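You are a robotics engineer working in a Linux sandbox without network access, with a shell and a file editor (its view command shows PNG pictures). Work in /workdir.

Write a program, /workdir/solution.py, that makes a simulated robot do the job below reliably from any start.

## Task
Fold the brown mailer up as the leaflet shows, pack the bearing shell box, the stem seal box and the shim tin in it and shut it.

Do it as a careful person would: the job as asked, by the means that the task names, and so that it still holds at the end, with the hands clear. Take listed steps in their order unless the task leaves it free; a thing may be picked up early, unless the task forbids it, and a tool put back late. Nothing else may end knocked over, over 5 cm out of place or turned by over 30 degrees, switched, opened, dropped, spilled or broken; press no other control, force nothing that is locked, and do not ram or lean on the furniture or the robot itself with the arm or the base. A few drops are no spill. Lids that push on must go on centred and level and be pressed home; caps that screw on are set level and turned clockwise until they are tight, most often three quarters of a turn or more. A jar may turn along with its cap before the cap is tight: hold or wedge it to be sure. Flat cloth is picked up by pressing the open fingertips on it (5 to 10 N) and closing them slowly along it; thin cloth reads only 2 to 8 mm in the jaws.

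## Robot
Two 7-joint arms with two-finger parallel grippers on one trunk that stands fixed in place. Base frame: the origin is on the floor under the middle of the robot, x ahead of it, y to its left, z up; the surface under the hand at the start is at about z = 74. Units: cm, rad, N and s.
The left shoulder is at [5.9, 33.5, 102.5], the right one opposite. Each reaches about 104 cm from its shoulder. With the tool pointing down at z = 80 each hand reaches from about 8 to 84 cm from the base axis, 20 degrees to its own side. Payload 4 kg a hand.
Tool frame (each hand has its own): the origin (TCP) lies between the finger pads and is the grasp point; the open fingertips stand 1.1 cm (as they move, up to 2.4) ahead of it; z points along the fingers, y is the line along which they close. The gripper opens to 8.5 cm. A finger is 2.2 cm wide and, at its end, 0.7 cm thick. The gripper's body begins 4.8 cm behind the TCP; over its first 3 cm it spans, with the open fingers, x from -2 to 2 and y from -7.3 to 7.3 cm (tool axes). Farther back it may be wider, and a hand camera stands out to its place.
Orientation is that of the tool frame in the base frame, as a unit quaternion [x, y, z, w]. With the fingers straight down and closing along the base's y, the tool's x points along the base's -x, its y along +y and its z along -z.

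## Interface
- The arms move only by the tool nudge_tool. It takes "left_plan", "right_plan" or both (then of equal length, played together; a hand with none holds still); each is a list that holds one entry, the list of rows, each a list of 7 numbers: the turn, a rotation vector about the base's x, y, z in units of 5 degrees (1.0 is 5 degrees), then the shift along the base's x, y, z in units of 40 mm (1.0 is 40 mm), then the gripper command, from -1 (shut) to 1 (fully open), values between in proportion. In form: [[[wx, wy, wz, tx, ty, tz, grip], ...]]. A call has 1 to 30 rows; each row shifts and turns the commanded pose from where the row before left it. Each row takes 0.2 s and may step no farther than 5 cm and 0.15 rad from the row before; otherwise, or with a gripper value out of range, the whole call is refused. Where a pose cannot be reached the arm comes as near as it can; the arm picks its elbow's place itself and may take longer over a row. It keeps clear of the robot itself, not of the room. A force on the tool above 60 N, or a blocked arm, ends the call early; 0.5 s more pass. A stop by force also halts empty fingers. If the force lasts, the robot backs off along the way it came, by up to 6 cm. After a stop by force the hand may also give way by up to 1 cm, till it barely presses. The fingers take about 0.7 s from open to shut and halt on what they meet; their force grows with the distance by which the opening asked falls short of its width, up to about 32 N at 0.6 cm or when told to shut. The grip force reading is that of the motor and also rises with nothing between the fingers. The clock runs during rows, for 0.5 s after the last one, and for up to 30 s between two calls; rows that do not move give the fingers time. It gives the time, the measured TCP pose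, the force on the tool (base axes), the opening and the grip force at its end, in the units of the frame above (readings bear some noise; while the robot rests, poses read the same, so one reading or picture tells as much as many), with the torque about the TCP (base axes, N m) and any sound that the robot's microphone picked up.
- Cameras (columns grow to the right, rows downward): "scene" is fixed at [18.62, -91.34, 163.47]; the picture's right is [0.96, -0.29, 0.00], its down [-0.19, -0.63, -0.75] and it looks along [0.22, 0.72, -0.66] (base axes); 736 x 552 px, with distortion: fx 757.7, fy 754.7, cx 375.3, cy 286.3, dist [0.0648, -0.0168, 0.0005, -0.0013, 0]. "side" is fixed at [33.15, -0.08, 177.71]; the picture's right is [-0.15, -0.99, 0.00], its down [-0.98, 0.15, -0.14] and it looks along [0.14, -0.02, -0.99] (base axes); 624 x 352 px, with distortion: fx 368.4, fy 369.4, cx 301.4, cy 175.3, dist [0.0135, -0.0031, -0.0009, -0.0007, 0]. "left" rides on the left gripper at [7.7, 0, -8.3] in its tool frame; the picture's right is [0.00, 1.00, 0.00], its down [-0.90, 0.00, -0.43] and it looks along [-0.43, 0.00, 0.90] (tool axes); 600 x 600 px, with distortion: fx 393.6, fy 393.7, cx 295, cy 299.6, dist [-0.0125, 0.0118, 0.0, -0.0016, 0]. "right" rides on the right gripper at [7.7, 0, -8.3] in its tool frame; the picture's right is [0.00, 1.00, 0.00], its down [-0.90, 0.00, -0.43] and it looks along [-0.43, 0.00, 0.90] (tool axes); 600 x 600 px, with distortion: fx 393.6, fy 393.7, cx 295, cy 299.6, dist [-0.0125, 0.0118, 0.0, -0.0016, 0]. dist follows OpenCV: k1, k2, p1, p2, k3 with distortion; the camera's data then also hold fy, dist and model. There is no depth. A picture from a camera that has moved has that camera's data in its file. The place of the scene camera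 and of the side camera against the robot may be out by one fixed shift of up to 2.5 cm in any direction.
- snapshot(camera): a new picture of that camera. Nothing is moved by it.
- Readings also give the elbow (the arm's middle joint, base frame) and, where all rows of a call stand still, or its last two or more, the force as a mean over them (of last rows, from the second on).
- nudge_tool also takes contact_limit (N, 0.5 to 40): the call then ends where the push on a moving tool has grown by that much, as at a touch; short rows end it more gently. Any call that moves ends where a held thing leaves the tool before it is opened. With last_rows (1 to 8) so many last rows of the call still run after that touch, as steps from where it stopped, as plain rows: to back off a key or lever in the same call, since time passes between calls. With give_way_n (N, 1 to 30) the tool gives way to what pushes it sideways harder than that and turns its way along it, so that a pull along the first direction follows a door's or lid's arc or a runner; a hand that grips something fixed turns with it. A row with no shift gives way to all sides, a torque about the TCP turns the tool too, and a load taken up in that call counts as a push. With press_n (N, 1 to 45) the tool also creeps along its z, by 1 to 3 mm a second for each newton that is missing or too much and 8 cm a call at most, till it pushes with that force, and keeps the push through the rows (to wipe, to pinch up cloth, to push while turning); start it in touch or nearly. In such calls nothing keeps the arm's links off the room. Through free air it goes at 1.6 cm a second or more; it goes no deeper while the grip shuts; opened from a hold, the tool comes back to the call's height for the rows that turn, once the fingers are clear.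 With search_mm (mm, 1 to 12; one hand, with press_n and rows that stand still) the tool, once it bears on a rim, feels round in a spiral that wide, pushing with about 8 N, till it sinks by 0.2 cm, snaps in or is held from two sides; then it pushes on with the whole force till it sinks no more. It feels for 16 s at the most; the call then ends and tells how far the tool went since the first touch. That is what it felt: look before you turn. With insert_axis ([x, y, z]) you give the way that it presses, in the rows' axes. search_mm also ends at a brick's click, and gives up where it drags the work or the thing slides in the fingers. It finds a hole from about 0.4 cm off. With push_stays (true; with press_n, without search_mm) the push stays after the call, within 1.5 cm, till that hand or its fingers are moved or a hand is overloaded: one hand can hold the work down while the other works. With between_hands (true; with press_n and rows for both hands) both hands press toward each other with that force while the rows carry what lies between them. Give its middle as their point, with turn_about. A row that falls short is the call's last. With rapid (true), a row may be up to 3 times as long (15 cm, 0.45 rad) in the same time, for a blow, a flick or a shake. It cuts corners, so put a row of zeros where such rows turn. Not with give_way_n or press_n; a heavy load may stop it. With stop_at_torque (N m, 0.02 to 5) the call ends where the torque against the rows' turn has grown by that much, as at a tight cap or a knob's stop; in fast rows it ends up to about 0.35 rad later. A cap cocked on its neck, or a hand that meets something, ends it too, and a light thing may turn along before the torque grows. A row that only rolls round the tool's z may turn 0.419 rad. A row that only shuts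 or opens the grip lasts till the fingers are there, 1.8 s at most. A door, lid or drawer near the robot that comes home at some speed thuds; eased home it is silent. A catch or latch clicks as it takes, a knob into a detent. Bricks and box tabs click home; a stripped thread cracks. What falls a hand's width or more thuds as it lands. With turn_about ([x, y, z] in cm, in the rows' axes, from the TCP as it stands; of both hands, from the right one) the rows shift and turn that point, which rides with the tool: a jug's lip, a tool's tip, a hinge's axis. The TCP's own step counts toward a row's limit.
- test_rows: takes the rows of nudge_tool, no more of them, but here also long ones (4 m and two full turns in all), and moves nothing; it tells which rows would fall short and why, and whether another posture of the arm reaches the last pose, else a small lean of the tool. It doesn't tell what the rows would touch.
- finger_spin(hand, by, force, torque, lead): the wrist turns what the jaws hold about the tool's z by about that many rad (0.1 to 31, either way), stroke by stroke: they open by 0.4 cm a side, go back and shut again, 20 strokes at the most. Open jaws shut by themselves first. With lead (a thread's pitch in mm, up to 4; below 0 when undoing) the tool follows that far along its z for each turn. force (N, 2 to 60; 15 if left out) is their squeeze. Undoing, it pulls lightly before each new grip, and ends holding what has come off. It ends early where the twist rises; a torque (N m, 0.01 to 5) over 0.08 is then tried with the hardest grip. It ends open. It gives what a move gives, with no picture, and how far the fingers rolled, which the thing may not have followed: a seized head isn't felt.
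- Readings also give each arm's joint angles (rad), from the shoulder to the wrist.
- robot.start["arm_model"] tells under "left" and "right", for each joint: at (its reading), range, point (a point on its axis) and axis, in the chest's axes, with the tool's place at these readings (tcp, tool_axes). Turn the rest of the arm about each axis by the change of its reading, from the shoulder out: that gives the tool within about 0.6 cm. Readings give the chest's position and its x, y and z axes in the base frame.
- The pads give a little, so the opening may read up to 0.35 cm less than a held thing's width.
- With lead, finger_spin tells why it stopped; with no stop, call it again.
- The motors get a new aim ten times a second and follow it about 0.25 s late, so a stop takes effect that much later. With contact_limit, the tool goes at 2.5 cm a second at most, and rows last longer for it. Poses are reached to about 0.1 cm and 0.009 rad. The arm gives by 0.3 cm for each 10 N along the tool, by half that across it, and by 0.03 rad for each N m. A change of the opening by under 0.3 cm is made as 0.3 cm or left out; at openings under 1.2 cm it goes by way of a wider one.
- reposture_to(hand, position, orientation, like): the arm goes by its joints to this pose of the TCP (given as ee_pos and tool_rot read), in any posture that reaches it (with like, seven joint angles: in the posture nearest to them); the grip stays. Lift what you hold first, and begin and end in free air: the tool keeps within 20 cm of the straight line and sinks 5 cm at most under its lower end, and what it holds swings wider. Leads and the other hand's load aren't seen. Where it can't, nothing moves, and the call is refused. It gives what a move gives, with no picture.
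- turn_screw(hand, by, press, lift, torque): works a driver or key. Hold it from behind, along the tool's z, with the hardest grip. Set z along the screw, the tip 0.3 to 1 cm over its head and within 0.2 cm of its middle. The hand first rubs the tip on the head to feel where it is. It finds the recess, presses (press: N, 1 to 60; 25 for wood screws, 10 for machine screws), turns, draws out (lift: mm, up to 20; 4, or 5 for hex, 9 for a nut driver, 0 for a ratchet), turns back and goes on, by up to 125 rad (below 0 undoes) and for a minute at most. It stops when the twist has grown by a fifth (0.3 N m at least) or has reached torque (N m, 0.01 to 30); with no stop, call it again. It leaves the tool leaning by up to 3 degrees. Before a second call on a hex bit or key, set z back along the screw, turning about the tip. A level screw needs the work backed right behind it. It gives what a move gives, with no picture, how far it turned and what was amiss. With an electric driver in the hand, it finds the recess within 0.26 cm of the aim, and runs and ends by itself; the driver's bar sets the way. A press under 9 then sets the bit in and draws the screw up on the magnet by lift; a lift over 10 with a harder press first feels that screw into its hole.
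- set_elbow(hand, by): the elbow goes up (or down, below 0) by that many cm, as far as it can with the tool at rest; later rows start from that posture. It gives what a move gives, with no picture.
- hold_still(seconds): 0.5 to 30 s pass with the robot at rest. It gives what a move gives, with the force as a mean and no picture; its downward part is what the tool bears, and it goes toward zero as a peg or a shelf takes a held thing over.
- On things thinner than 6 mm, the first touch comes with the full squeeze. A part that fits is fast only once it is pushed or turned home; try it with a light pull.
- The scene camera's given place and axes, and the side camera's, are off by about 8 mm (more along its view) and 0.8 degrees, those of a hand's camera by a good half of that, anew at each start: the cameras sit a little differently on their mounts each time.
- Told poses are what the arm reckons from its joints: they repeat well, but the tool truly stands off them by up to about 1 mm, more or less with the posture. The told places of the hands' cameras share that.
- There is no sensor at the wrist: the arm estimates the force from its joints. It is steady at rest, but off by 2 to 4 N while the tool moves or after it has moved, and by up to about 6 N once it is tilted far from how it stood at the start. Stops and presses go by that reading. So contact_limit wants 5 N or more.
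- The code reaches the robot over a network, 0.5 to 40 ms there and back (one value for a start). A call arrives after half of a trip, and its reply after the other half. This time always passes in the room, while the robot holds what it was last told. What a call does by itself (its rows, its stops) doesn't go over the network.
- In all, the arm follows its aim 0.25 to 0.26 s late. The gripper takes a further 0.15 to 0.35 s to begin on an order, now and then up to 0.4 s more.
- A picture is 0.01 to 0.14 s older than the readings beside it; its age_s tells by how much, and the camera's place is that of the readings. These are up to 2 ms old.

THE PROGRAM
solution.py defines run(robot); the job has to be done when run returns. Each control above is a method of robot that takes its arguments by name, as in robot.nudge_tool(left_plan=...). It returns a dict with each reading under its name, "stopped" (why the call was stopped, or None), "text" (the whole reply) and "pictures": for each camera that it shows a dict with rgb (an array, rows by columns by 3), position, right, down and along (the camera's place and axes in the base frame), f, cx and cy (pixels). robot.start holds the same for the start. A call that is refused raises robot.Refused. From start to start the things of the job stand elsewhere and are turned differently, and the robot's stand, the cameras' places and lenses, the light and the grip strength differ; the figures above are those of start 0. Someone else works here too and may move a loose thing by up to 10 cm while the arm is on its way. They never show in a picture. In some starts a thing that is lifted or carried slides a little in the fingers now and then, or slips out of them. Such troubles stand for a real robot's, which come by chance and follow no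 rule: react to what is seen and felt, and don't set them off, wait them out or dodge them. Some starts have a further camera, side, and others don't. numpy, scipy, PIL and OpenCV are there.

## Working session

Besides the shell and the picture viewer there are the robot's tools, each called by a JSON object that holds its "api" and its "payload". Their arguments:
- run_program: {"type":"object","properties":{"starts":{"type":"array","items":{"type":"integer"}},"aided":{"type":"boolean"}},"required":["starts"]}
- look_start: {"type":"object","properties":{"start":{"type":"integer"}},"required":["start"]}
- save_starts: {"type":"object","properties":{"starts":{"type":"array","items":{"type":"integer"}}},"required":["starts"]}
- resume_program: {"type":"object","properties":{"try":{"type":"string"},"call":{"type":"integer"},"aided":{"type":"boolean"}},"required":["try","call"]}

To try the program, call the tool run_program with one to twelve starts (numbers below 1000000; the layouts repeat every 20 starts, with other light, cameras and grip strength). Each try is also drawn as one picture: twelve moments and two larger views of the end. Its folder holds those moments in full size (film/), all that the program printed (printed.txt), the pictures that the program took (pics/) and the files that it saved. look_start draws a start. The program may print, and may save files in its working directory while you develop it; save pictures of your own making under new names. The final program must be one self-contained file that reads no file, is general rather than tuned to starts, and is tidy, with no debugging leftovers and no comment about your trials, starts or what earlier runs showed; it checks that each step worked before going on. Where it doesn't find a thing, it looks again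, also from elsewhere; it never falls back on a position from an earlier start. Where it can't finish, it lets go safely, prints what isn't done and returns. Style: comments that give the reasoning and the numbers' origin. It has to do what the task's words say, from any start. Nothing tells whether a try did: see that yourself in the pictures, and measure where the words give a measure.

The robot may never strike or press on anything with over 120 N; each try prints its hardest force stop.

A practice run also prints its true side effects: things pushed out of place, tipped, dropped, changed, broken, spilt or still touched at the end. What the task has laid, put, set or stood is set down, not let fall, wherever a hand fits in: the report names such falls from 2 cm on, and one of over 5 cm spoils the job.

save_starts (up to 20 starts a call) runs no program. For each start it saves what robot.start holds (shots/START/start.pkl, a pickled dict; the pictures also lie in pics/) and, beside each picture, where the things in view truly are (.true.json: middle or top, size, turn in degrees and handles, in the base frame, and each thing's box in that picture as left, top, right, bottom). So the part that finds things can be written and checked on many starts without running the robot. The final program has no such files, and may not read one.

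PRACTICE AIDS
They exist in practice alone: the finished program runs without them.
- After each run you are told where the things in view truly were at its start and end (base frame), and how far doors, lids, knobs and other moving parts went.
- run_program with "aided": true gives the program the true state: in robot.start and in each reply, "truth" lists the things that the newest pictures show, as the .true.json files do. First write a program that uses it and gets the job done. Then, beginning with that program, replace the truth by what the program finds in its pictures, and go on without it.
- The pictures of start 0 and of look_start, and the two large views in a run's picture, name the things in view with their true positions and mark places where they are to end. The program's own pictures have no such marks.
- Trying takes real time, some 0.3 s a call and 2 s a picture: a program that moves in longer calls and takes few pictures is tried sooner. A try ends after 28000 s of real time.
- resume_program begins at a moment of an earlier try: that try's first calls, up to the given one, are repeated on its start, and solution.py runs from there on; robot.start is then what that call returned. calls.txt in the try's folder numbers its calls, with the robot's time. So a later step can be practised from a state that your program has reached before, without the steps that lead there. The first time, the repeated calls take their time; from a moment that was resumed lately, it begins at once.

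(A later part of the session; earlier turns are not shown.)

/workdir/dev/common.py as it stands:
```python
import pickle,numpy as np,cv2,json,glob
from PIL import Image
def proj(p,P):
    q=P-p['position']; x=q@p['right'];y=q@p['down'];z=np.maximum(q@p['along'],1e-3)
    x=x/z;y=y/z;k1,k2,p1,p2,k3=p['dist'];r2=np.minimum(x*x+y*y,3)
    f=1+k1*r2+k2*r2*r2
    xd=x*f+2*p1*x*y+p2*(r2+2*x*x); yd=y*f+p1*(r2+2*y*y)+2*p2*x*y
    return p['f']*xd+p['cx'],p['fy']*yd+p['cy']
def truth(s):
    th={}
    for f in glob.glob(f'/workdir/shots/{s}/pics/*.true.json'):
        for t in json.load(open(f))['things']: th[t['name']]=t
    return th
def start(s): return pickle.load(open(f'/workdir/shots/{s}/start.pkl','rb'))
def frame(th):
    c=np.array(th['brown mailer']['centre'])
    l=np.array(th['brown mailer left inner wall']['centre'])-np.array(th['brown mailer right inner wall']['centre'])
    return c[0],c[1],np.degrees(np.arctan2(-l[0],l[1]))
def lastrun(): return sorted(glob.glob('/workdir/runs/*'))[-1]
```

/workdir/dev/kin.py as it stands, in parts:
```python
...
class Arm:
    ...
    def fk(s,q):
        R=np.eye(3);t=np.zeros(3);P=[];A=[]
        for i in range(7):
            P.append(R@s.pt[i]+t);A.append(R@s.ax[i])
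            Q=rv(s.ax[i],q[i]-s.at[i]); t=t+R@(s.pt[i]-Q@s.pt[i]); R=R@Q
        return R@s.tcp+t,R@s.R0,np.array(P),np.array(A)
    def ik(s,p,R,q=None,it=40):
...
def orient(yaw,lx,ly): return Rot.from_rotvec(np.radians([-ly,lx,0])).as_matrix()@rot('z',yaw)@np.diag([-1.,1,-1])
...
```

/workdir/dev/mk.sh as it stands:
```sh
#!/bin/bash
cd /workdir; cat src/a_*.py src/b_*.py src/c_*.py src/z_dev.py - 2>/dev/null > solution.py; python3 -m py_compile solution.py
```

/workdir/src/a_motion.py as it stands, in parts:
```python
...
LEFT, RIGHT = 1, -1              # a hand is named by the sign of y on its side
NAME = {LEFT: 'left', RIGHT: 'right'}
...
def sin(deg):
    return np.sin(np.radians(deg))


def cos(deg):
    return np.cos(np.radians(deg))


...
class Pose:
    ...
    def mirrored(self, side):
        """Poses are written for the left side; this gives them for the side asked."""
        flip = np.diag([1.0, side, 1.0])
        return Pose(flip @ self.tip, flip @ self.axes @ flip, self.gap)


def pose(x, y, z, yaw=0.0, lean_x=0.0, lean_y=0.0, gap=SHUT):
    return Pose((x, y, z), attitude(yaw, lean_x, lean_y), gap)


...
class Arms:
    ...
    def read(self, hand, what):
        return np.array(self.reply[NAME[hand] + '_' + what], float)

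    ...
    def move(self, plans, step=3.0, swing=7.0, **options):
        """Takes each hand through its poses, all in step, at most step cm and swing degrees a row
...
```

View /workdir/dev/a.png

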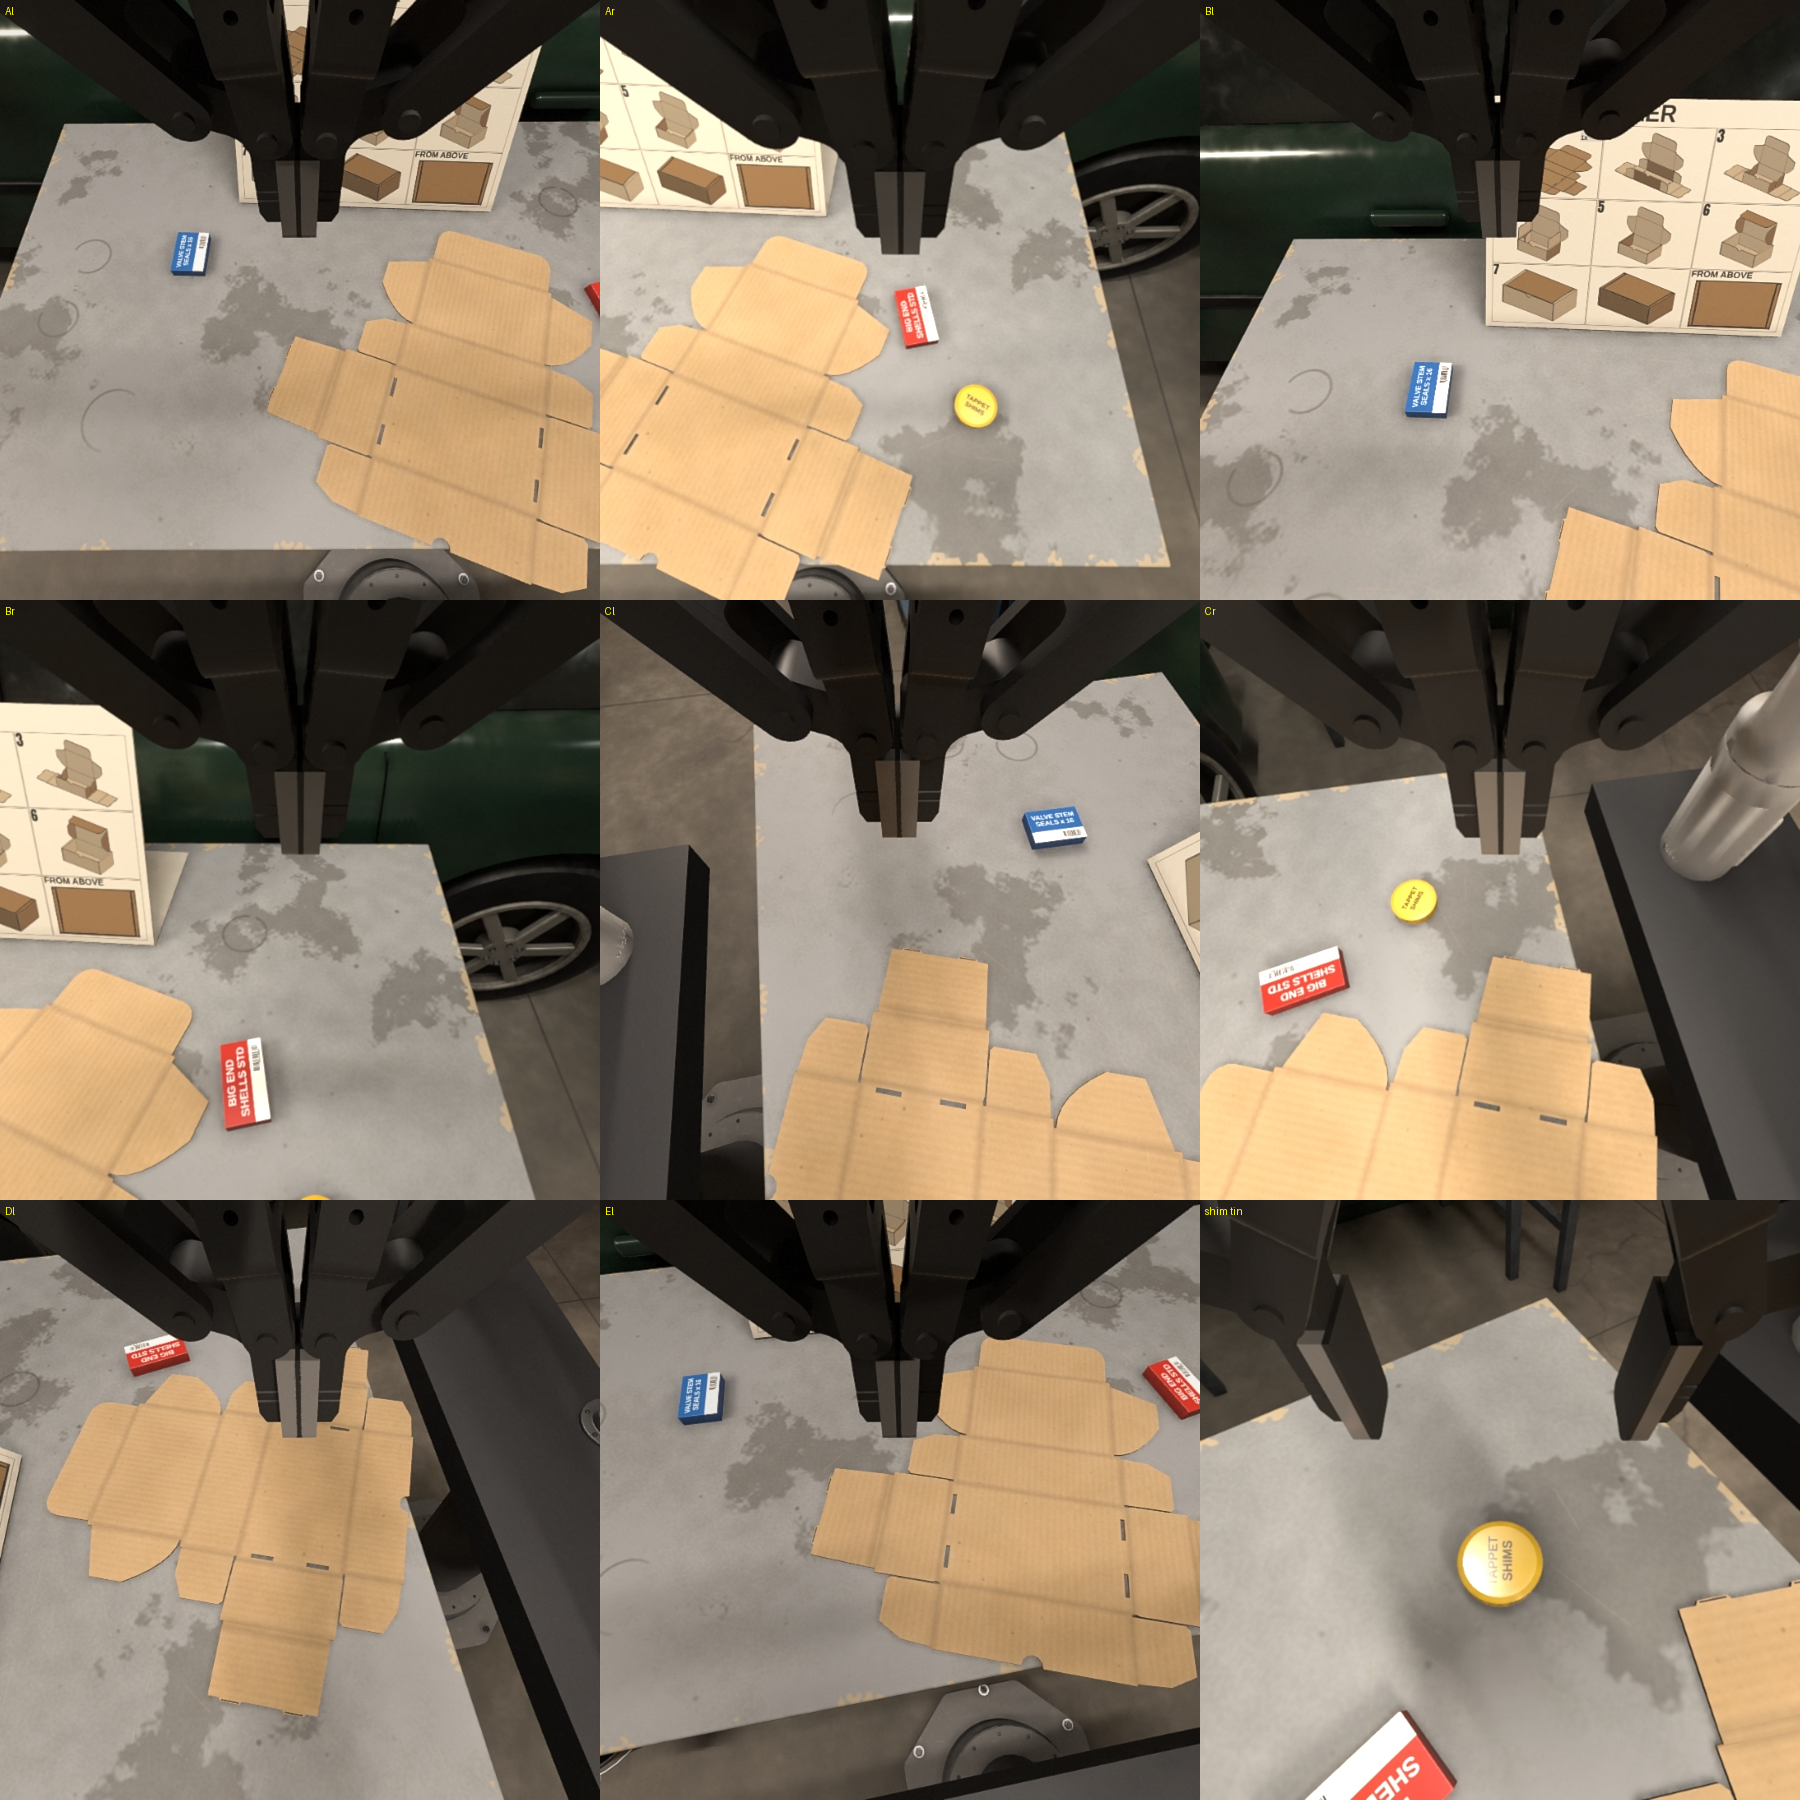

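```bash
cd /workdir/dev; python3 -c "
from common import *
np.set_printoptions(precision=2,suppress=True,linewidth=200)
d=start(0)
for h in('left','right'):
    m=d['arm_model'][h];print(h,np.array(m['at']),np.array(m['range']).T)
print(d.keys())
t=truth(0)
for k in t:
    if 'wall' not in k and 'ear ' not in k+' ' and 'wing' not in k: print(t[k])
"; cat ../runs/048_start24/printed.txt | tail -12; ls ../runs/048_start24; tail -8 ../runs/048_start24/calls.txt | cut -c1-300
```

```text
left [-0.11  0.5  -0.71  1.32  0.32  1.44  2.55] [[-3.05 -2.2  -3.05  0.03 -3.05 -2.04 -3.05]
 [ 3.05  2.2   3.05  2.53  3.05  2.04  3.05]]
right [-0.34  0.5  -0.96  1.4   0.4   1.45  2.54] [[-3.05 -2.2  -3.05  0.03 -3.05 -2.04 -3.05]
 [ 3.05  2.2   3.05  2.53  3.05  2.04  3.05]]
dict_keys(['stopped', 'text', 'time_s', 'left_ee_pos', 'left_tool_rot', 'left_ft_force', 'left_ft_torque', 'left_finger_gap', 'left_finger_force', 'left_joint angles', 'left_elbow', 'right_ee_pos', 'right_tool_rot', 'right_ft_force', 'right_ft_torque', 'right_finger_gap', 'right_finger_force', 'right_joint angles', 'right_elbow', 'chest position', 'chest axes', 'pictures', 'arm_model'])
{'name': 'brown mailer', 'centre': [40.8, 1.9, 74.1], 'size': [20.6, 12.3, 0.3], 'yaw': -105.0, 'tilt': 0, 'foot_top_z': [74.0, 74.3], 'box': [-17, -12, 243, 179]}
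{'name': 'bearing shell box', 'centre': [54.2, -35.5, 74.8], 'size': [8.5, 4.6, 1.7], 'yaw': 176.0, 'tilt': 0, 'foot_top_z': [74.0, 75.7]}
{'name': 'brown mailer inside', 'top': [41.2, 1.8, 74.3], 'size': [16.2, 9.6], 'yaw': -105.0}
{'name': 'stem seal box', 'centre': [51.6, 41.5, 74.8], 'size': [7.0, 5.0, 1.7], 'yaw': 164.0, 'tilt': 0, 'foot_top_z': [74.0, 75.7], 'box': [497, 159, 592, 247]}
{'name': 'shim tin', 'centre': [65.1, -21.5, 74.8], 'size': [5.3, 5.3, 1.6], 'yaw': -136.0, 'tilt': 0, 'foot_top_z': [74.0, 75.6]}
  note: right hand out of reach, approached as far as the arm can: row 9 (row 9: joint 6, 7 at its end (1 is at the shoulder); short by 0.4 cm and 0.07 rad)
FAILED a pose was out of reach
at fail t=7 [ 52.8 -15.3   0.1] 21 t0  | L [-2  0 -1] R [ 0  0 -1]
calls.txt
film
film.png
pics
printed.txt
probe.pkl
solution.py
1 2.9 s nudge_tool
2 2.9 s snapshot
3 3.0 s snapshot
4 4.8 s nudge_tool
5 4.8 s snapshot
6 4.9 s snapshot
7 7.2 s nudge_tool
```

```bash
cd /workdir; sed -n '/^def test/,$p' solution.py; grep -il -E "moved|someone|slid|slip" runs/*/*.txt | head
```

```text
def test(j):
    arms=j.arms
    def both(n,f):
        arms.move({h:[f(h)] for h in NAME})
        for h in NAME: D.snap(n+NAME[h][0],NAME[h])
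    both('A',lambda h: pose(40,22,116).mirrored(h))
    both('B',lambda h: pose(52,30,112,0,-15).mirrored(h))
    box=D.frame(); b=Frame(*box.origin[:2],np.clip(box.yaw,-10,10))
    both('C',lambda h: b(pose(0,19,33,90),h))
    both('D',lambda h: b(pose(0,14,33,270),h))
    both('E',lambda h: b(pose(-6,15,31),h))
    for n,h in (('bearing shell box',RIGHT),('shim tin',RIGHT),('stem seal box',LEFT)):
        t=D.th.get(n)
        if not t: print('unseen',n); continue
        yaw=((t['yaw']*h+45)%180-45)*h
        p=pose(min(t['centre'][0],73),t['centre'][1],TABLE+15,yaw,gap=7)
        arms.go(h,p.shifted(8*Z),p); D.snap(n,NAME[h])
```

```bash
cd /workdir/dev; cat lay.py; python3 - <<'E'
from common import *
for s in range(20):
    t=truth(s);x,y,a=frame(t);o='%2d (%.0f,%.0f,%3.0f)'%(s,x,y,a)
    for n in('bearing shell box','stem seal box','shim tin'):
        if n not in t: o+=' none';continue
        c=np.array(t[n]['centre'][:2]);h=1 if c[1]>y else -1;d=c-[5.9,33.5*h]
        rel=(t[n]['yaw']-np.degrees(np.arctan2(d[1],d[0]))+90)%180-90
        ca,sa=np.cos(np.radians(a)),np.sin(np.radians(a));q=c-[x,y]
        o+=' | %s (%.0f,%3.0f) loc(%3.0f,%3.0f) r%.0f rel%3.0f'%(n[:2],*c,q[0]*ca+q[1]*sa,-q[0]*sa+q[1]*ca,np.hypot(*d),rel*h)
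    l=t.get('mailer leaflet');print(o,l and (l['centre'][:2],l['yaw']))
print(l)
E
```

```text
from common import *
half=[(-13.07,0),(-13.07,10),(-12.7,13.3),(-11.3,15.8),(-6.4,15.8),(-6.3,17.3),(-5.6,25),(5.6,25),(6.3,17.3),(6.4,15.8),(11.3,15.8),(12.7,13.3),(13.2,9.5),(13.6,10.5),(14.9,12.5),(18.4,15.3),(22.4,15.3),(24.5,9.3),(25,8.8),(31.4,7),(31.4,0)]
out=np.array(half+[(x,-y) for x,y in half[::-1]])
S=3;W=np.full((4*300,5*390,3),255,np.uint8)
def R(a): a=np.radians(a);return np.array([[np.cos(a),-np.sin(a)],[np.sin(a),np.cos(a)]])
names=set()
for s in range(20):
    th=truth(s);x,y,a=frame(th)
    im=np.full((300,390,3),255,np.uint8)
    px=lambda p:np.round(np.c_[195-S*p[:,1],300-S*(p[:,0]-8)]).astype(np.int32)
    cv2.fillPoly(im,[px(out@R(a).T+[x,y])],(140,180,210))
    txt=''
    for n,t in th.items():
        if n.startswith('brown') or n.startswith('goal'): continue
        names.add(n)
        c=np.array(t.get('centre',t.get('top')));sz=np.array(t['size'])
        q=np.array([(1,1),(1,-1),(-1,-1),(-1,1)])*sz[:2]/2@R(t.get('yaw',0)).T+c[:2]
        col={'bearing shell box':(0,0,220),'stem seal box':(200,60,0),'shim tin':(0,200,220)}.get(n,(90,90,90))
        cv2.fillPoly(im,[px(q)],col)
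        l=(c[:2]-[x,y])@R(a); txt+=' %s(%.0f,%.0f)'%(n[:4],*l)
    for yy in(33.5,-33.5): cv2.circle(im,tuple(px(np.array([[10.,yy]]))[0].tolist()),12,(0,0,0))
    cv2.putText(im,str(s),(5,20),0,.7,(0,0,0),2);cv2.rectangle(im,(0,0),(389,299),(0,0,0))
    W[s//5*300:s//5*300+300,s%5*390:s%5*390+390]=im
    print(s,txt)
print(names)
cv2.imwrite('a.png',W)
 0 (41,2,-15) | be (54,-36) loc( 22,-33) r48 rel  2 | st (52, 42) loc(  0, 41) r46 rel-26 | sh (65,-22) loc( 29,-17) r60 rel-33 None
 1 (55,-7,  3) | be (67,-34) loc( 11,-27) r62 rel-73 | st (86, 18) loc( 32, 24) r81 rel 84 | sh (55,-39) loc( -2,-31) r49 rel-86 None
 2 (49,-10,  9) | be (50,-42) loc( -3,-31) r45 rel 13 | st (68, 28) loc( 25, 35) r62 rel-49 | sh (65,-45) loc( 11,-36) r60 rel-57 None
 3 (37,2,-20) | be (55,-24) loc( 25,-18) r50 rel  0 | st (65, 40) loc( 13, 45) r59 rel -8 | sh (42,-31) loc( 16,-29) r37 rel-56 None
 4 (53,-15, 21) | be (54,-48) loc(-11,-31) r51 rel 63 | st (68, 14) loc( 25, 22) r65 rel 88 | sh (47,-37) loc(-13,-18) r42 rel 41 None
 5 (55,-3, -9) | be (61,-42) loc( 12,-38) r56 rel-89 | st (67, 37) loc(  5, 41) r61 rel 25 | sh (65,-53) loc( 17,-48) r62 rel-62 None
 6 (56,2,  8) | be (64,-30) loc(  4,-33) r59 rel 14 | st (64, 30) loc( 12, 26) r58 rel-66 | sh (54,-29) loc( -7,-31) r48 rel 30 None
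 7 (47,0, 14) | be (42,-26) loc(-10,-24) r37 rel 62 | st (49, 32) loc( 10, 30) r43 rel 88 | sh (61,-24) loc(  8,-27) r56 rel 29 None
 8 (49,3,  2) | be (44,-29) loc( -7,-33) r38 rel  0 | st (58, 36) loc( 10, 32) r52 rel -8 | sh (73,-17) loc( 23,-21) r69 rel-87 None
 9 (47,0, 15) | be (59,-29) loc(  4,-31) r53 rel-72 | st (72, 32) loc( 32, 24) r66 rel 85 | sh (66,-18) loc( 13,-23) r62 rel 43 None
10 (38,-15, 15) | be (44,-42) loc( -2,-28) r39 rel-20 | st (54, 17) loc( 24, 27) r51 rel-58 | sh (33,-41) loc(-12,-24) r28 rel-87 None
11 (42,-12, 21) | be (63,-31) loc( 13,-25) r57 rel 36 | st (52, 24) loc( 22, 30) r47 rel-57 | sh (58,-40) loc(  5,-32) r53 rel-25 None
12 (45,-22, -7) | be (54,-46) loc( 12,-22) r50 rel 16 | st (58, 21) loc(  8, 45) r54 rel 31 | sh (64,-44) loc( 21,-19) r59 rel-15 None
13 (56,7, -9) | be (67,-29) loc( 16,-34) r61 rel 18 | st (72, 31) loc( 12, 27) r67 rel-84 | sh (56,-34) loc(  6,-41) r51 rel-22 None
14 (46,-3, -9) | be (70,-24) loc( 26,-17) r64 rel-56 | st (71, 28) loc( 19, 35) r65 rel 53 | sh (73,-34) loc( 31,-26) r67 rel-87 None
15 (54,-0,-27) | be (70,-28) loc( 26,-17) r64 rel-51 | st (72, 28) loc(  4, 33) r67 rel 46 | sh (69,-38) loc( 30,-27) r63 rel-15 None
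16 (49,6, 34) | be (48,-29) loc(-21,-29) r43 rel-28 | st (55, 37) loc( 22, 22) r50 rel-28 | sh (68,-39) loc(-10,-48) r62 rel 31 None
17 (47,-8,-19) | be (57,-41) loc( 21,-27) r52 rel 24 | st (68, 11) loc( 13, 25) r66 rel 69 | sh (70,-31) loc( 30,-14) r64 rel -2 None
18 (42,-8, 25) | be (46,-36) loc( -8,-27) r40 rel-19 | st (36, 26) loc(  9, 34) r31 rel-24 | sh (60,-27) loc(  9,-26) r55 rel 36 None
19 (45,-11, 12) | be (52,-52) loc( -2,-41) r49 rel 16 | st (53, 18) loc( 14, 27) r50 rel-44 | sh (59,-38) loc(  8,-29) r53 rel 68 None
None
```

```bash
cd /workdir/dev; python3 lay.py >/dev/null; python3 - <<'E'
import pickle,glob
for f in sorted(glob.glob('/workdir/runs/048*/probe.pkl')):
    d=pickle.load(open(f,'rb'))
    for k in d:
        t=d[k]['truth'].get('mailer leaflet')
        if t: print(f[14:25],t);break
E
```

```text
048_start23 {'name': 'mailer leaflet', 'centre': [83.6, 11.2, 87.3], 'size': [42.0, 19.3, 26.5], 'yaw': -93.0, 'tilt': 0, 'foot_top_z': [74.0, 100.5]}
```

View /workdir/dev/a.png

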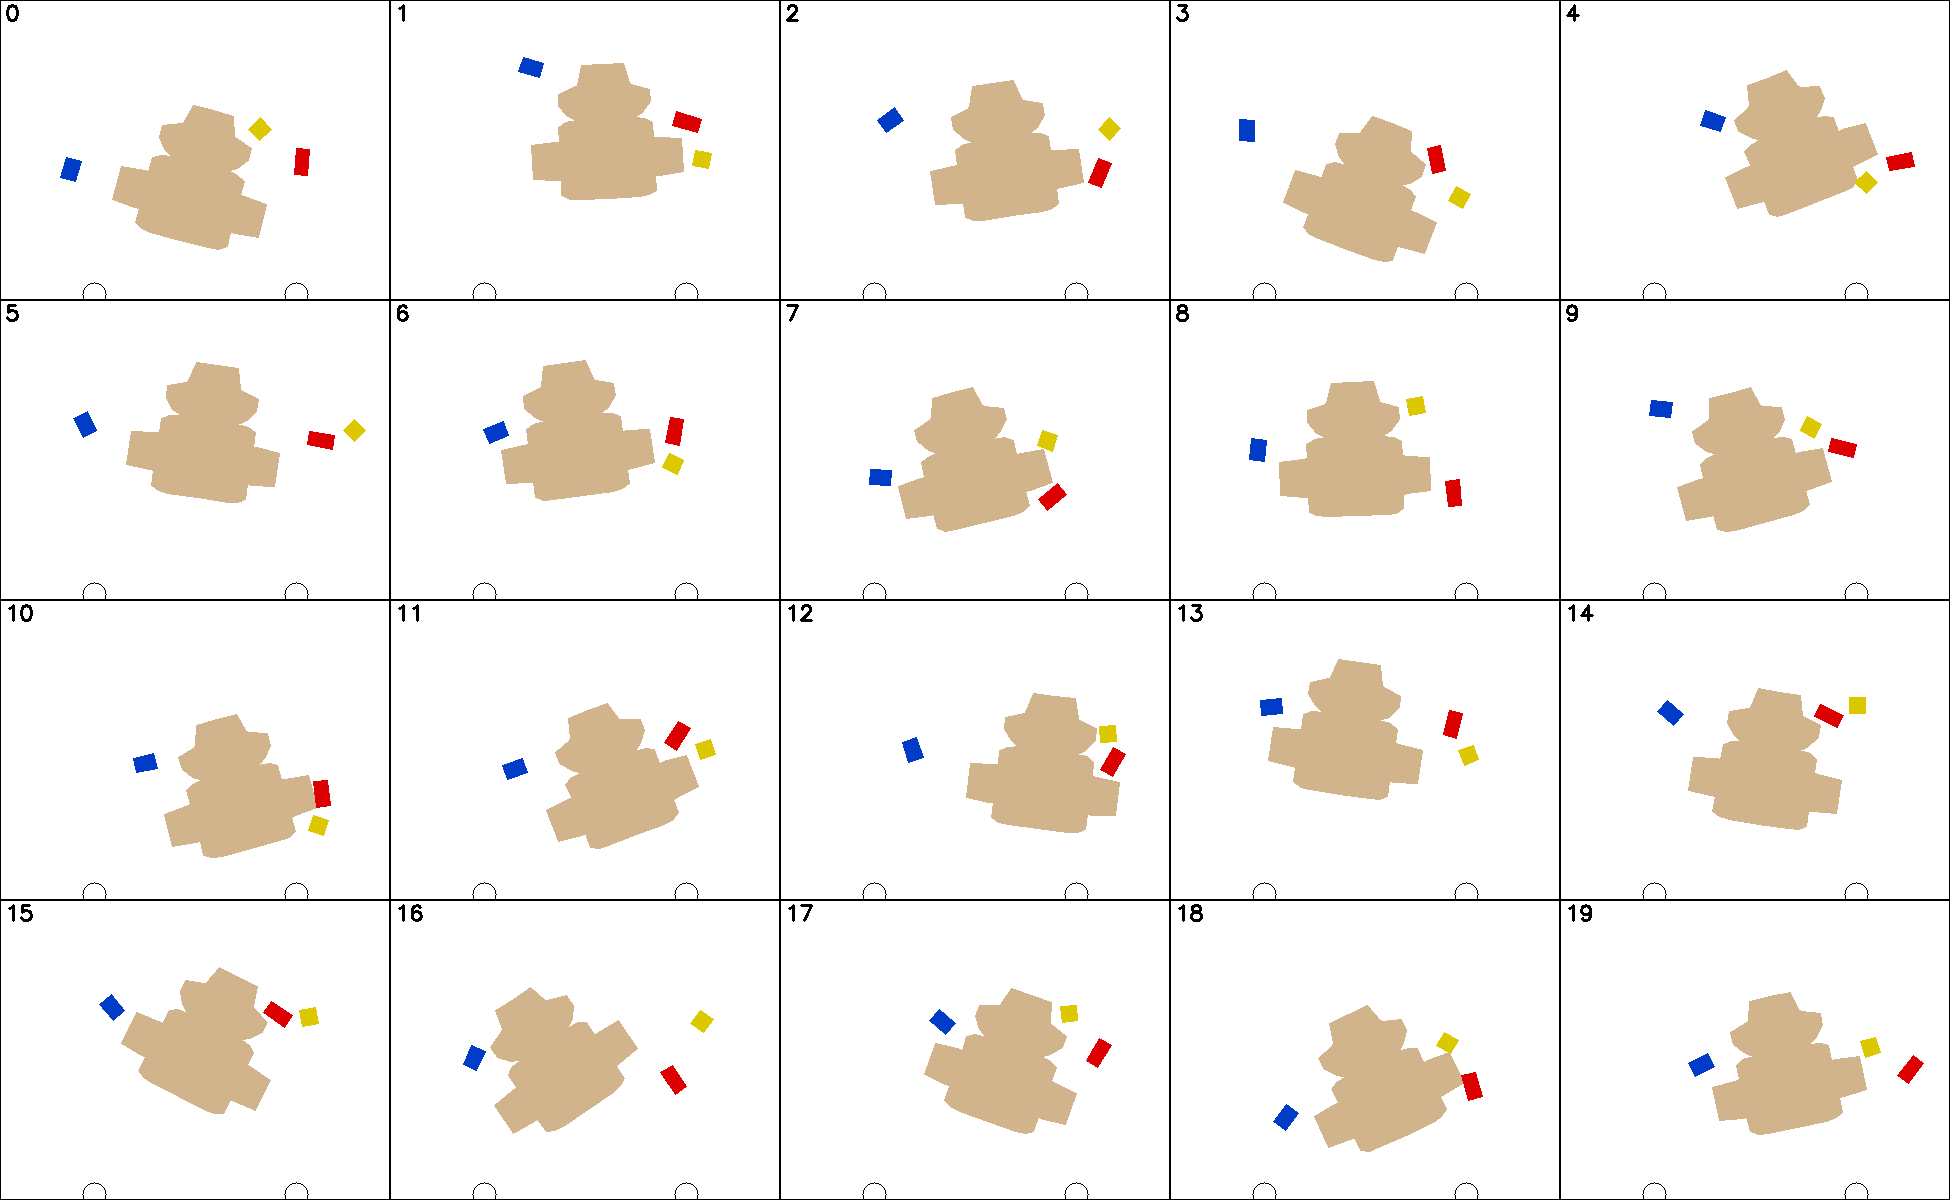

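```bash
cd /workdir/dev; python3 - <<'E'
from kin import *
from common import *
np.set_printoptions(precision=2,suppress=True,linewidth=200)
print({truth(s)['brown mailer']['foot_top_z'][0] for s in range(20)},{tuple(np.round(start(s)['chest position'],0)) for s in range(20)})
for h in('left','right'):
    a=Arm(h);print(h,a.tcp);print(np.c_[a.pt,a.ax])
a=Arm('right');q=a.q
path=[(49.6,-22,102.7,0,0,0),(40,-22,116,0,0,0),(52,-30,112,0,-15,0),(56,-34,107,-80,0,0)]
for p0,p1 in zip(path,path[1:]):
    for f in np.linspace(0,1,5)[1:]:
        p=np.array(p0)*(1-f)+f*np.array(p1);R=orient(*p[3:]);q,e=a.ik(p[:3]-2.41*R[:,2],R,q)
        print(p,q,round(e,4),a.fk(q)[2][3])
E
grep -h "note" /workdir/runs/048*/printed.txt
```

```text
{74.0} {(np.float64(0.0), np.float64(-0.0), np.float64(102.0))}
left [ 51.27  17.99 104.71]
[[  6.    33.    89.64   0.     0.    -1.  ]
 [  5.94  33.53 102.48  -0.11   0.99   0.  ]
 [ 15.9   35.25 120.95   0.48   0.05   0.88]
 [ 25.6   35.81 139.61   0.49   0.81  -0.31]
 [ 42.49  23.85 137.06   0.83  -0.55  -0.13]
 [ 51.23  18.02 135.66   0.55   0.83   0.  ]
 [ 51.25  18.   118.91   0.    -0.    -1.  ]]
right [ 49.66 -22.02 105.15]
[[  6.   -33.    89.64   0.     0.     1.  ]
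 [  5.82 -33.51 102.48   0.33   0.94   0.  ]
 [ 15.08 -37.47 120.96  -0.45   0.16  -0.88]
 [ 24.25 -40.34 139.69  -0.48   0.78   0.39]
 [ 40.97 -28.09 137.39  -0.82  -0.56   0.12]
 [ 49.62 -22.11 136.1   -0.57   0.82   0.  ]
 [ 49.64 -22.06 119.36  -0.    -0.     1.  ]]
[ 47.2  -22.   106.03   0.     0.     0.  ] [-0.38  0.43 -0.99  1.39  0.35  1.51  2.55] 0.0 [ 21.45 -39.97 141.01]
[ 44.8  -22.   109.35   0.     0.     0.  ] [-0.41  0.36 -1.02  1.36  0.3   1.58  2.57] 0.0 [ 18.66 -39.47 142.09]
[ 42.4  -22.   112.67   0.     0.     0.  ] [-0.45  0.29 -1.04  1.32  0.25  1.66  2.6 ] 0.0 [ 16.   -38.81 142.95]
[ 40. -22. 116.   0.   0.   0.] [-0.49  0.23 -1.06  1.27  0.2   1.75  2.62] 0.0 [ 13.55 -37.99 143.59]
[ 43.   -24.   115.     0.    -3.75   0.  ] [-0.55  0.23 -1.05  1.31  0.23  1.66  2.68] 0.0 [ 13.28 -38.42 143.58]
[ 46.  -26.  114.    0.   -7.5   0. ] [-0.6   0.24 -1.04  1.34  0.26  1.56  2.74] 0.0 [ 13.21 -38.95 143.52]
[ 49.   -28.   113.     0.   -11.25   0.  ] [-0.65  0.25 -1.04  1.37  0.28  1.46  2.78] 0.0 [ 13.37 -39.64 143.38]
[ 52. -30. 112.   0. -15.   0.] [-0.69  0.27 -1.04  1.4   0.32  1.35  2.81] 0.0 [ 13.76 -40.53 143.16]
[ 53.   -31.   110.75 -20.   -11.25   0.  ] [-0.59  0.34 -0.93  1.33  0.33  1.41  2.48] 0.0001 [ 16.76 -41.15 142.35]
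[ 54.  -32.  109.5 -40.   -7.5   0. ] [-0.5   0.4  -0.83  1.26  0.33  1.48  2.16] 0.0001 [ 19.63 -41.29 141.43]
[ 55.   -33.   108.25 -60.    -3.75   0.  ] [-0.42  0.46 -0.73  1.18  0.32  1.54  1.85] 0.0001 [ 22.47 -41.15 140.34]
[ 56. -34. 107. -80.   0.   0.] [-0.35  0.53 -0.63  1.09  0.3   1.61  1.55] 0.0001 [ 25.32 -40.8  139.05]
  note: left hand out of reach, approached as far as the arm can: row 11 (row 11: joint 4 at its end (1 is at the shoulder); short by 0.7 cm and 0.035 rad)
  note: right hand out of reach, approached as far as the arm can: row 9 (row 9: joint 6, 7 at its end (1 is at the shoulder); short by 0.4 cm and 0.07 rad)
  note: right hand out of reach, approached as far as the arm can: row 12 (row 12: joint 6, 7 at its end (1 is at the shoulder); short by 0.6 cm and 0.087 rad)
  note: right hand out of reach, approached as far as the arm can: row 11 (row 11: joint 6, 7 at its end (1 is at the shoulder); short by 0.8 cm and 0.105 rad)
  note: right hand out of reach, approached as far as the arm can: row 7 (row 7: joint 6, 7 at its end (1 is at the shoulder); short by 0.8 cm and 0.122 rad)
  note: right hand out of reach, approached as far as the arm can: row 10 (row 10: joint 6, 7 at its end (1 is at the shoulder); short by 0.5 cm and 0.087 rad)
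```

```bash
cd /workdir; dev/mk.sh <<'E'
def test(j):
    arms=j.arms
    def both(f): arms.move({h:[f(h)] for h in NAME}); print(arms.read(LEFT,'joint angles'),arms.read(RIGHT,'joint angles'),arms.read(RIGHT,'elbow'))
    both(lambda h: pose(40,22,116).mirrored(h))
    print(list(arms.reply), list(arms.reply.get('pictures',{})))
    both(lambda h: pose(52,30,112,0,-15).mirrored(h))
    try:
        for y in range(15,181,15): both(lambda h: pose(56,34,107,y).mirrored(h))
    except Failed: print(arms.reply['text'][:1500])
E
```

```text
(no output)
```

{"api": "run_program", "payload": {"starts": [24], "aided": true}}

```text
start 24: the program ran to its end; ended at 8 s after 5 calls; force stops 0; side effects: none; picture: runs/049_start24/film.png
truly, at the start (base frame, cm): brown mailer middle [52.8, -15.3, 74.1], turned -69.0 degrees; bearing shell box middle [54.2, -48.3, 74.8], turned 100.0 degrees; brown mailer inside top [53.2, -15.1, 74.3], turned -69.0 degrees; stem seal box middle [67.7, 14.1, 74.8], turned 71.0 degrees; shim tin middle [47.3, -36.9, 74.8], turned 134.0 degrees; brown mailer right front ear middle [48.6, -30.6, 74.1], turned to -0.0 degrees (shut 90.0, open 0.0); brown mailer right inner wall middle [60.5, -35.1, 74.1], turned to 0.0 degrees (shut 90.0, open 0.0); brown mailer left front ear middle [39.3, -6.8, 74.1], turned to -0.0 degrees (shut 90.0, open 0.0); brown mailer right wall top middle [59.1, -31.7, 74.1], turned to 0.0 degrees (shut 90.0, open 0.0); brown mailer left wall top middle [46.4, 1.1, 74.1], turned to 0.0 degrees (shut 90.0, open 0.0); brown mailer left inner wall middle [45.1, 4.6, 74.1], turned to 0.0 degrees (shut 90.0, open 0.0); brown mailer left outer wall middle [47.8, -2.4, 74.1], turned to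 0.0 degrees (shut 90.0, open 0.0); brown mailer right outer wall middle [57.8, -28.1, 74.1], turned to 0.0 degrees (shut 90.0, open 0.0); brown mailer front wall middle [43.9, -18.7, 74.1], turned to 0.0 degrees (shut 90.0, open 0.0); brown mailer left back ear middle [57.0, 0.1, 74.1], turned to 0.0 degrees (shut 90.0, open 0.0); brown mailer right back ear middle [66.2, -23.7, 74.1], turned to 0.0 degrees (shut 90.0, open 0.0)
truly, at the end (base frame, cm): brown mailer middle [52.8, -15.3, 74.1], turned -69.0 degrees; bearing shell box middle [54.2, -48.3, 74.8], turned 100.0 degrees; brown mailer inside top [53.2, -15.1, 74.3], turned -69.0 degrees; stem seal box middle [67.7, 14.1, 74.8], turned 71.0 degrees; shim tin middle [47.3, -36.9, 74.8], turned 134.0 degrees; brown mailer right wall top middle [59.1, -31.7, 74.1], turned to 0.0 degrees (shut 90.0, open 0.0); brown mailer right inner wall middle [60.5, -35.1, 74.1], turned to 0.0 degrees (shut 90.0, open 0.0); brown mailer right outer wall middle [57.8, -28.1, 74.1], turned to 0.0 degrees (shut 90.0, open 0.0); brown mailer right front ear middle [48.6, -30.6, 74.1], turned to -0.0 degrees (shut 90.0, open 0.0); brown mailer right back ear middle [66.2, -23.7, 74.1], turned to 0.0 degrees (shut 90.0, open 0.0); brown mailer front wall middle [43.9, -18.7, 74.1], turned to 0.0 degrees (shut 90.0, open 0.0); brown mailer back wall middle [61.8, -11.8, 74.1], turned to -0.0 degrees (shut 90.0, open 0.0); brown mailer right lid wing middle [74.8, -19.3, 74.1], turned to 0.0 degrees (shut 90.0, open 0.0)
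truly, parts that move: brown mailer right front ear turns from 90 (shut) to 0 (open) degrees: -0 at the start, -0 to -0 on the way, -0 at the end; brown mailer right inner wall turns from 90 (shut) to 0 (open) degrees: 0 at the start, 0 to 0 on the way, 0 at the end; brown mailer left front ear turns from 90 (shut) to 0 (open) degrees: -0 at the start, -0 to -0 on the way, -0 at the end; brown mailer right wall top turns from 90 (shut) to 0 (open) degrees: 0 at the start, 0 to 0 on the way, 0 at the end; brown mailer left wall top turns from 90 (shut) to 0 (open) degrees: 0 at the start, 0 to 0 on the way, 0 at the end; brown mailer left inner wall turns from 90 (shut) to 0 (open) degrees: 0 at the start, 0 to 0 on the way, 0 at the end; brown mailer left outer wall turns from 90 (shut) to 0 (open) degrees: 0 at the start, 0 to 0 on the way, 0 at the end; brown mailer right outer wall turns from 90 (shut) to 0 (open) degrees: 0 at the start, 0 to 0 on the way, 0 at the end
[ 0.61  0.1   0.35  1.31 -0.04  1.73  2.88] [ 1.4   0.3   1.55  1.32 -0.31  1.8  -3.07] [  9.39 -20.1  142.41]
['stopped', 'text', 'time_s', 'left_ee_pos', 'left_tool_rot', 'left_ft_force', 'left_ft_torque', 'left_finger_gap', 'left_finger_force', 'left_joint angles', 'left_elbow', 'right_ee_pos', 'right_tool_rot', 'right_ft_force', 'right_ft_torque', 'right_finger_gap', 'right_finger_force', 'right_joint angles', 'right_elbow', "left joints allow a turn about the tool's z of", "right joints allow a turn about the tool's z of", 'chest position', 'chest axes', 'truth', 'pictures'] []
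[ 0.06  0.15 -0.02  1.42  0.03  1.32  3.06] [ 1.12  0.4   1.57  1.45 -0.5   1.44 -2.74] [ 14.4  -18.43 141.08]
[ 0.01  0.45  0.05  1.11 -0.02  1.57  2.92] [ 0.59  0.68  1.33  1.13 -0.67  1.77 -2.88] [ 29.1 -18.9 134.7]
[ 0.03  0.46  0.1   1.11 -0.04  1.58  2.67] [ 0.62  0.76  1.51  1.14 -0.79  1.83 -3.06] [ 30.6  -16.9  132.59]
  note: right hand out of reach, approached as far as the arm can: row 3 (row 3: joint 6, 7 at its end (1 is at the shoulder); short by 0.1 cm and 0.087 rad)
time_s: 8.3
left_ee_pos: [55.95, 34.01, 109.43]
left_tool_rot: [-0.383, 0.924, -0.001, 0.0]
left_ft_force: [-1.5, -0.4, 0.3]
left_ft_torque: [0.17, -0.25, 0.0]
left_finger_gap: 0.0
left_finger_force: 34.6
left_joint angles: [0.063, 0.454, 0.152, 1.115, -0.068, 1.576, 2.429]
left_elbow: [24.51, 32.4, 140.31]
right_ee_pos: [55.84, -34.0, 109.27]
right_tool_rot: [0.34, 0.94, 0.001, 0.001]
right_ft_force: [-0.5, -0.1, -0.3]
right_ft_torque: [-0.15, -0.09, -0.03]
right_finger_gap: 0.0
right_finger_force: 34.4
right_joint angles: [0.599, 0.958, 1.881, 1.15, -1.075, 2.051, -3.061]
right_elbow: [35.5, -14.6, 126.19]
right hand out of reach, approached as far as the arm can: row 3 (row 3: joint 6, 7 at its end (1 is at the shoulder); short by 0.1 cm and 0.087 rad)
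left joints allow a turn about the tool's z of: [0.698, -6.109]
right joints allow a turn about the tool's z of: [0.0, -6.283]
chest position: [-0.0, -0.01, 102.49]
chest axes: [[1.0, 0.0001, 0.0], [-0.0001, 1.0, 0.0], [0.0, 0.0, 1.0]]
```

```bash
cd /workdir/dev; python3 - <<'E'
from common import *
np.set_printoptions(precision=2,suppress=True,linewidth=200)
import os
for s in sorted(map(int,os.listdir('/workdir/shots'))):
    d=start(s);print(s,np.array(d['left_ee_pos']).round(),np.array(d['left_joint angles']),np.array(d['right_ee_pos']).round(),np.array(d['right_joint angles']),list(d['pictures']))
E
```

```text
0 [ 51.  18. 105.] [-0.11  0.5  -0.71  1.32  0.32  1.44  2.56] [ 50. -22. 105.] [-0.34  0.5  -0.95  1.4   0.4   1.45  2.54] ['scene', 'right', 'left', 'side']
1 [ 53.  11. 100.] [ 0.16  0.6  -0.52  1.25  0.29  1.36  2.48] [ 47. -28. 101.] [-0.69  0.7  -1.45  1.62  0.7   1.45  2.32] ['scene', 'right', 'left', 'side']
2 [ 53.  11. 100.] [ 0.13  0.6  -0.56  1.27  0.31  1.35  2.47] [ 51. -37.  97.] [ 0.52  0.5   0.93  1.62 -0.42  1.23 -2.65] ['scene', 'right', 'left', 'side']
3 [ 42.  19. 108.] [ 0.06  0.21 -0.4   1.53  0.08  1.42  2.68] [ 51. -20. 101.] [-0.25  0.55 -0.89  1.44  0.42  1.36  2.49] ['scene', 'right', 'left', 'side']
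4 [ 38.  -1. 104.] [ 0.69  0.4  -0.2   1.4   0.08  1.35  2.25] [ 50. -43. 103.] [ 0.45  0.49  1.08  1.51 -0.43  1.4  -2.49] ['scene', 'right', 'left', 'side']
5 [ 45.   7. 103.] [ 0.34  0.42 -0.36  1.39  0.15  1.36  2.44] [ 51. -38. 106.] [ 0.55  0.49  1.07  1.4  -0.43  1.5  -2.64] ['scene', 'right', 'left', 'side']
6 [ 43.  16. 106.] [ 0.02  0.3  -0.56  1.51  0.16  1.38  2.55] [ 51. -19. 100.] [-0.21  0.54 -0.82  1.46  0.4   1.31  2.5 ] ['scene', 'right', 'left', 'side']
7 [ 51.  18. 100.] [-0.16  0.56 -0.81  1.42  0.41  1.33  2.48] [ 49. -23.  99.] [-0.38  0.56 -0.97  1.56  0.47  1.28  2.48] ['scene', 'right', 'left', 'side']
8 [ 49.  23. 106.] [-0.28  0.42 -0.77  1.42  0.29  1.42  2.65] [ 48. -25. 100.] [-0.42  0.48 -0.92  1.57  0.4   1.28  2.58] ['scene', 'right', 'left', 'side']
9 [52. 17. 98.] [-0.11  0.57 -0.73  1.46  0.39  1.25  2.48] [ 49. -23. 105.] [-0.42  0.55 -1.11  1.41  0.49  1.48  2.47] ['scene', 'right', 'left', 'side']
10 [38. -2. 99.] [ 0.75  0.44 -0.13  1.48  0.06  1.22  2.26] [ 51. -55. 100.] [-0.04  0.56  0.7   1.35 -0.36  1.36 -2.4 ] ['scene', 'right', 'left', 'side']
11 [53. 10. 98.] [ 0.15  0.63 -0.55  1.28  0.32  1.32  2.45] [ 48. -40. 103.] [ 0.68  0.59  1.43  1.58 -0.59  1.49 -2.36] ['scene', 'right', 'left', 'side']
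12 [38. -1. 98.] [ 0.85  0.42  0.03  1.53 -0.01  1.19  2.33] [ 41. -47. 108.] [ 0.17  0.16  0.66  1.59 -0.1   1.42 -2.64] ['scene', 'right', 'left', 'side']
13 [ 52.  16. 104.] [ 0.04  0.49 -0.52  1.3   0.24  1.41  2.6 ] [ 49. -23. 106.] [-0.46  0.55 -1.15  1.41  0.49  1.5   2.48] ['scene', 'right', 'left', 'side']
14 [52. 17. 98.] [ 0.04  0.52 -0.49  1.44  0.25  1.25  2.59] [ 54. -34.  98.] [ 0.56  0.57  0.96  1.51 -0.48  1.31 -2.69] ['scene', 'right', 'left', 'side']
15 [ 53.  12. 103.] [ 0.09  0.58 -0.6   1.23  0.32  1.42  2.48] [ 50. -22. 104.] [-0.39  0.57 -1.11  1.4   0.51  1.47  2.44] ['scene', 'right', 'left', 'side']
16 [ 52.  15. 102.] [-0.    0.56 -0.65  1.32  0.33  1.37  2.5 ] [ 49. -23. 103.] [-0.43  0.58 -1.14  1.46  0.53  1.43  2.43] ['scene', 'right', 'left', 'side']
17 [ 37.   4. 103.] [ 0.43  0.34 -0.45  1.52  0.15  1.31  2.25] [ 43. -33. 105.] [ 2.13 -0.67  1.43  1.69  0.66  1.56  2.4 ] ['scene', 'right', 'left', 'side']
18 [ 45.   7. 104.] [ 0.39  0.41 -0.29  1.36  0.12  1.39  2.46] [ 46. -28. 102.] [-0.73  0.68 -1.48  1.61  0.68  1.48  2.35] ['scene', 'right', 'left', 'side']
19 [ 38.  -1. 106.] [ 0.78  0.38 -0.07  1.35  0.03  1.42  2.3 ] [ 50. -38. 101.] [ 0.5   0.44  0.91  1.56 -0.36  1.31 -2.69] ['scene', 'right', 'left', 'side']
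```

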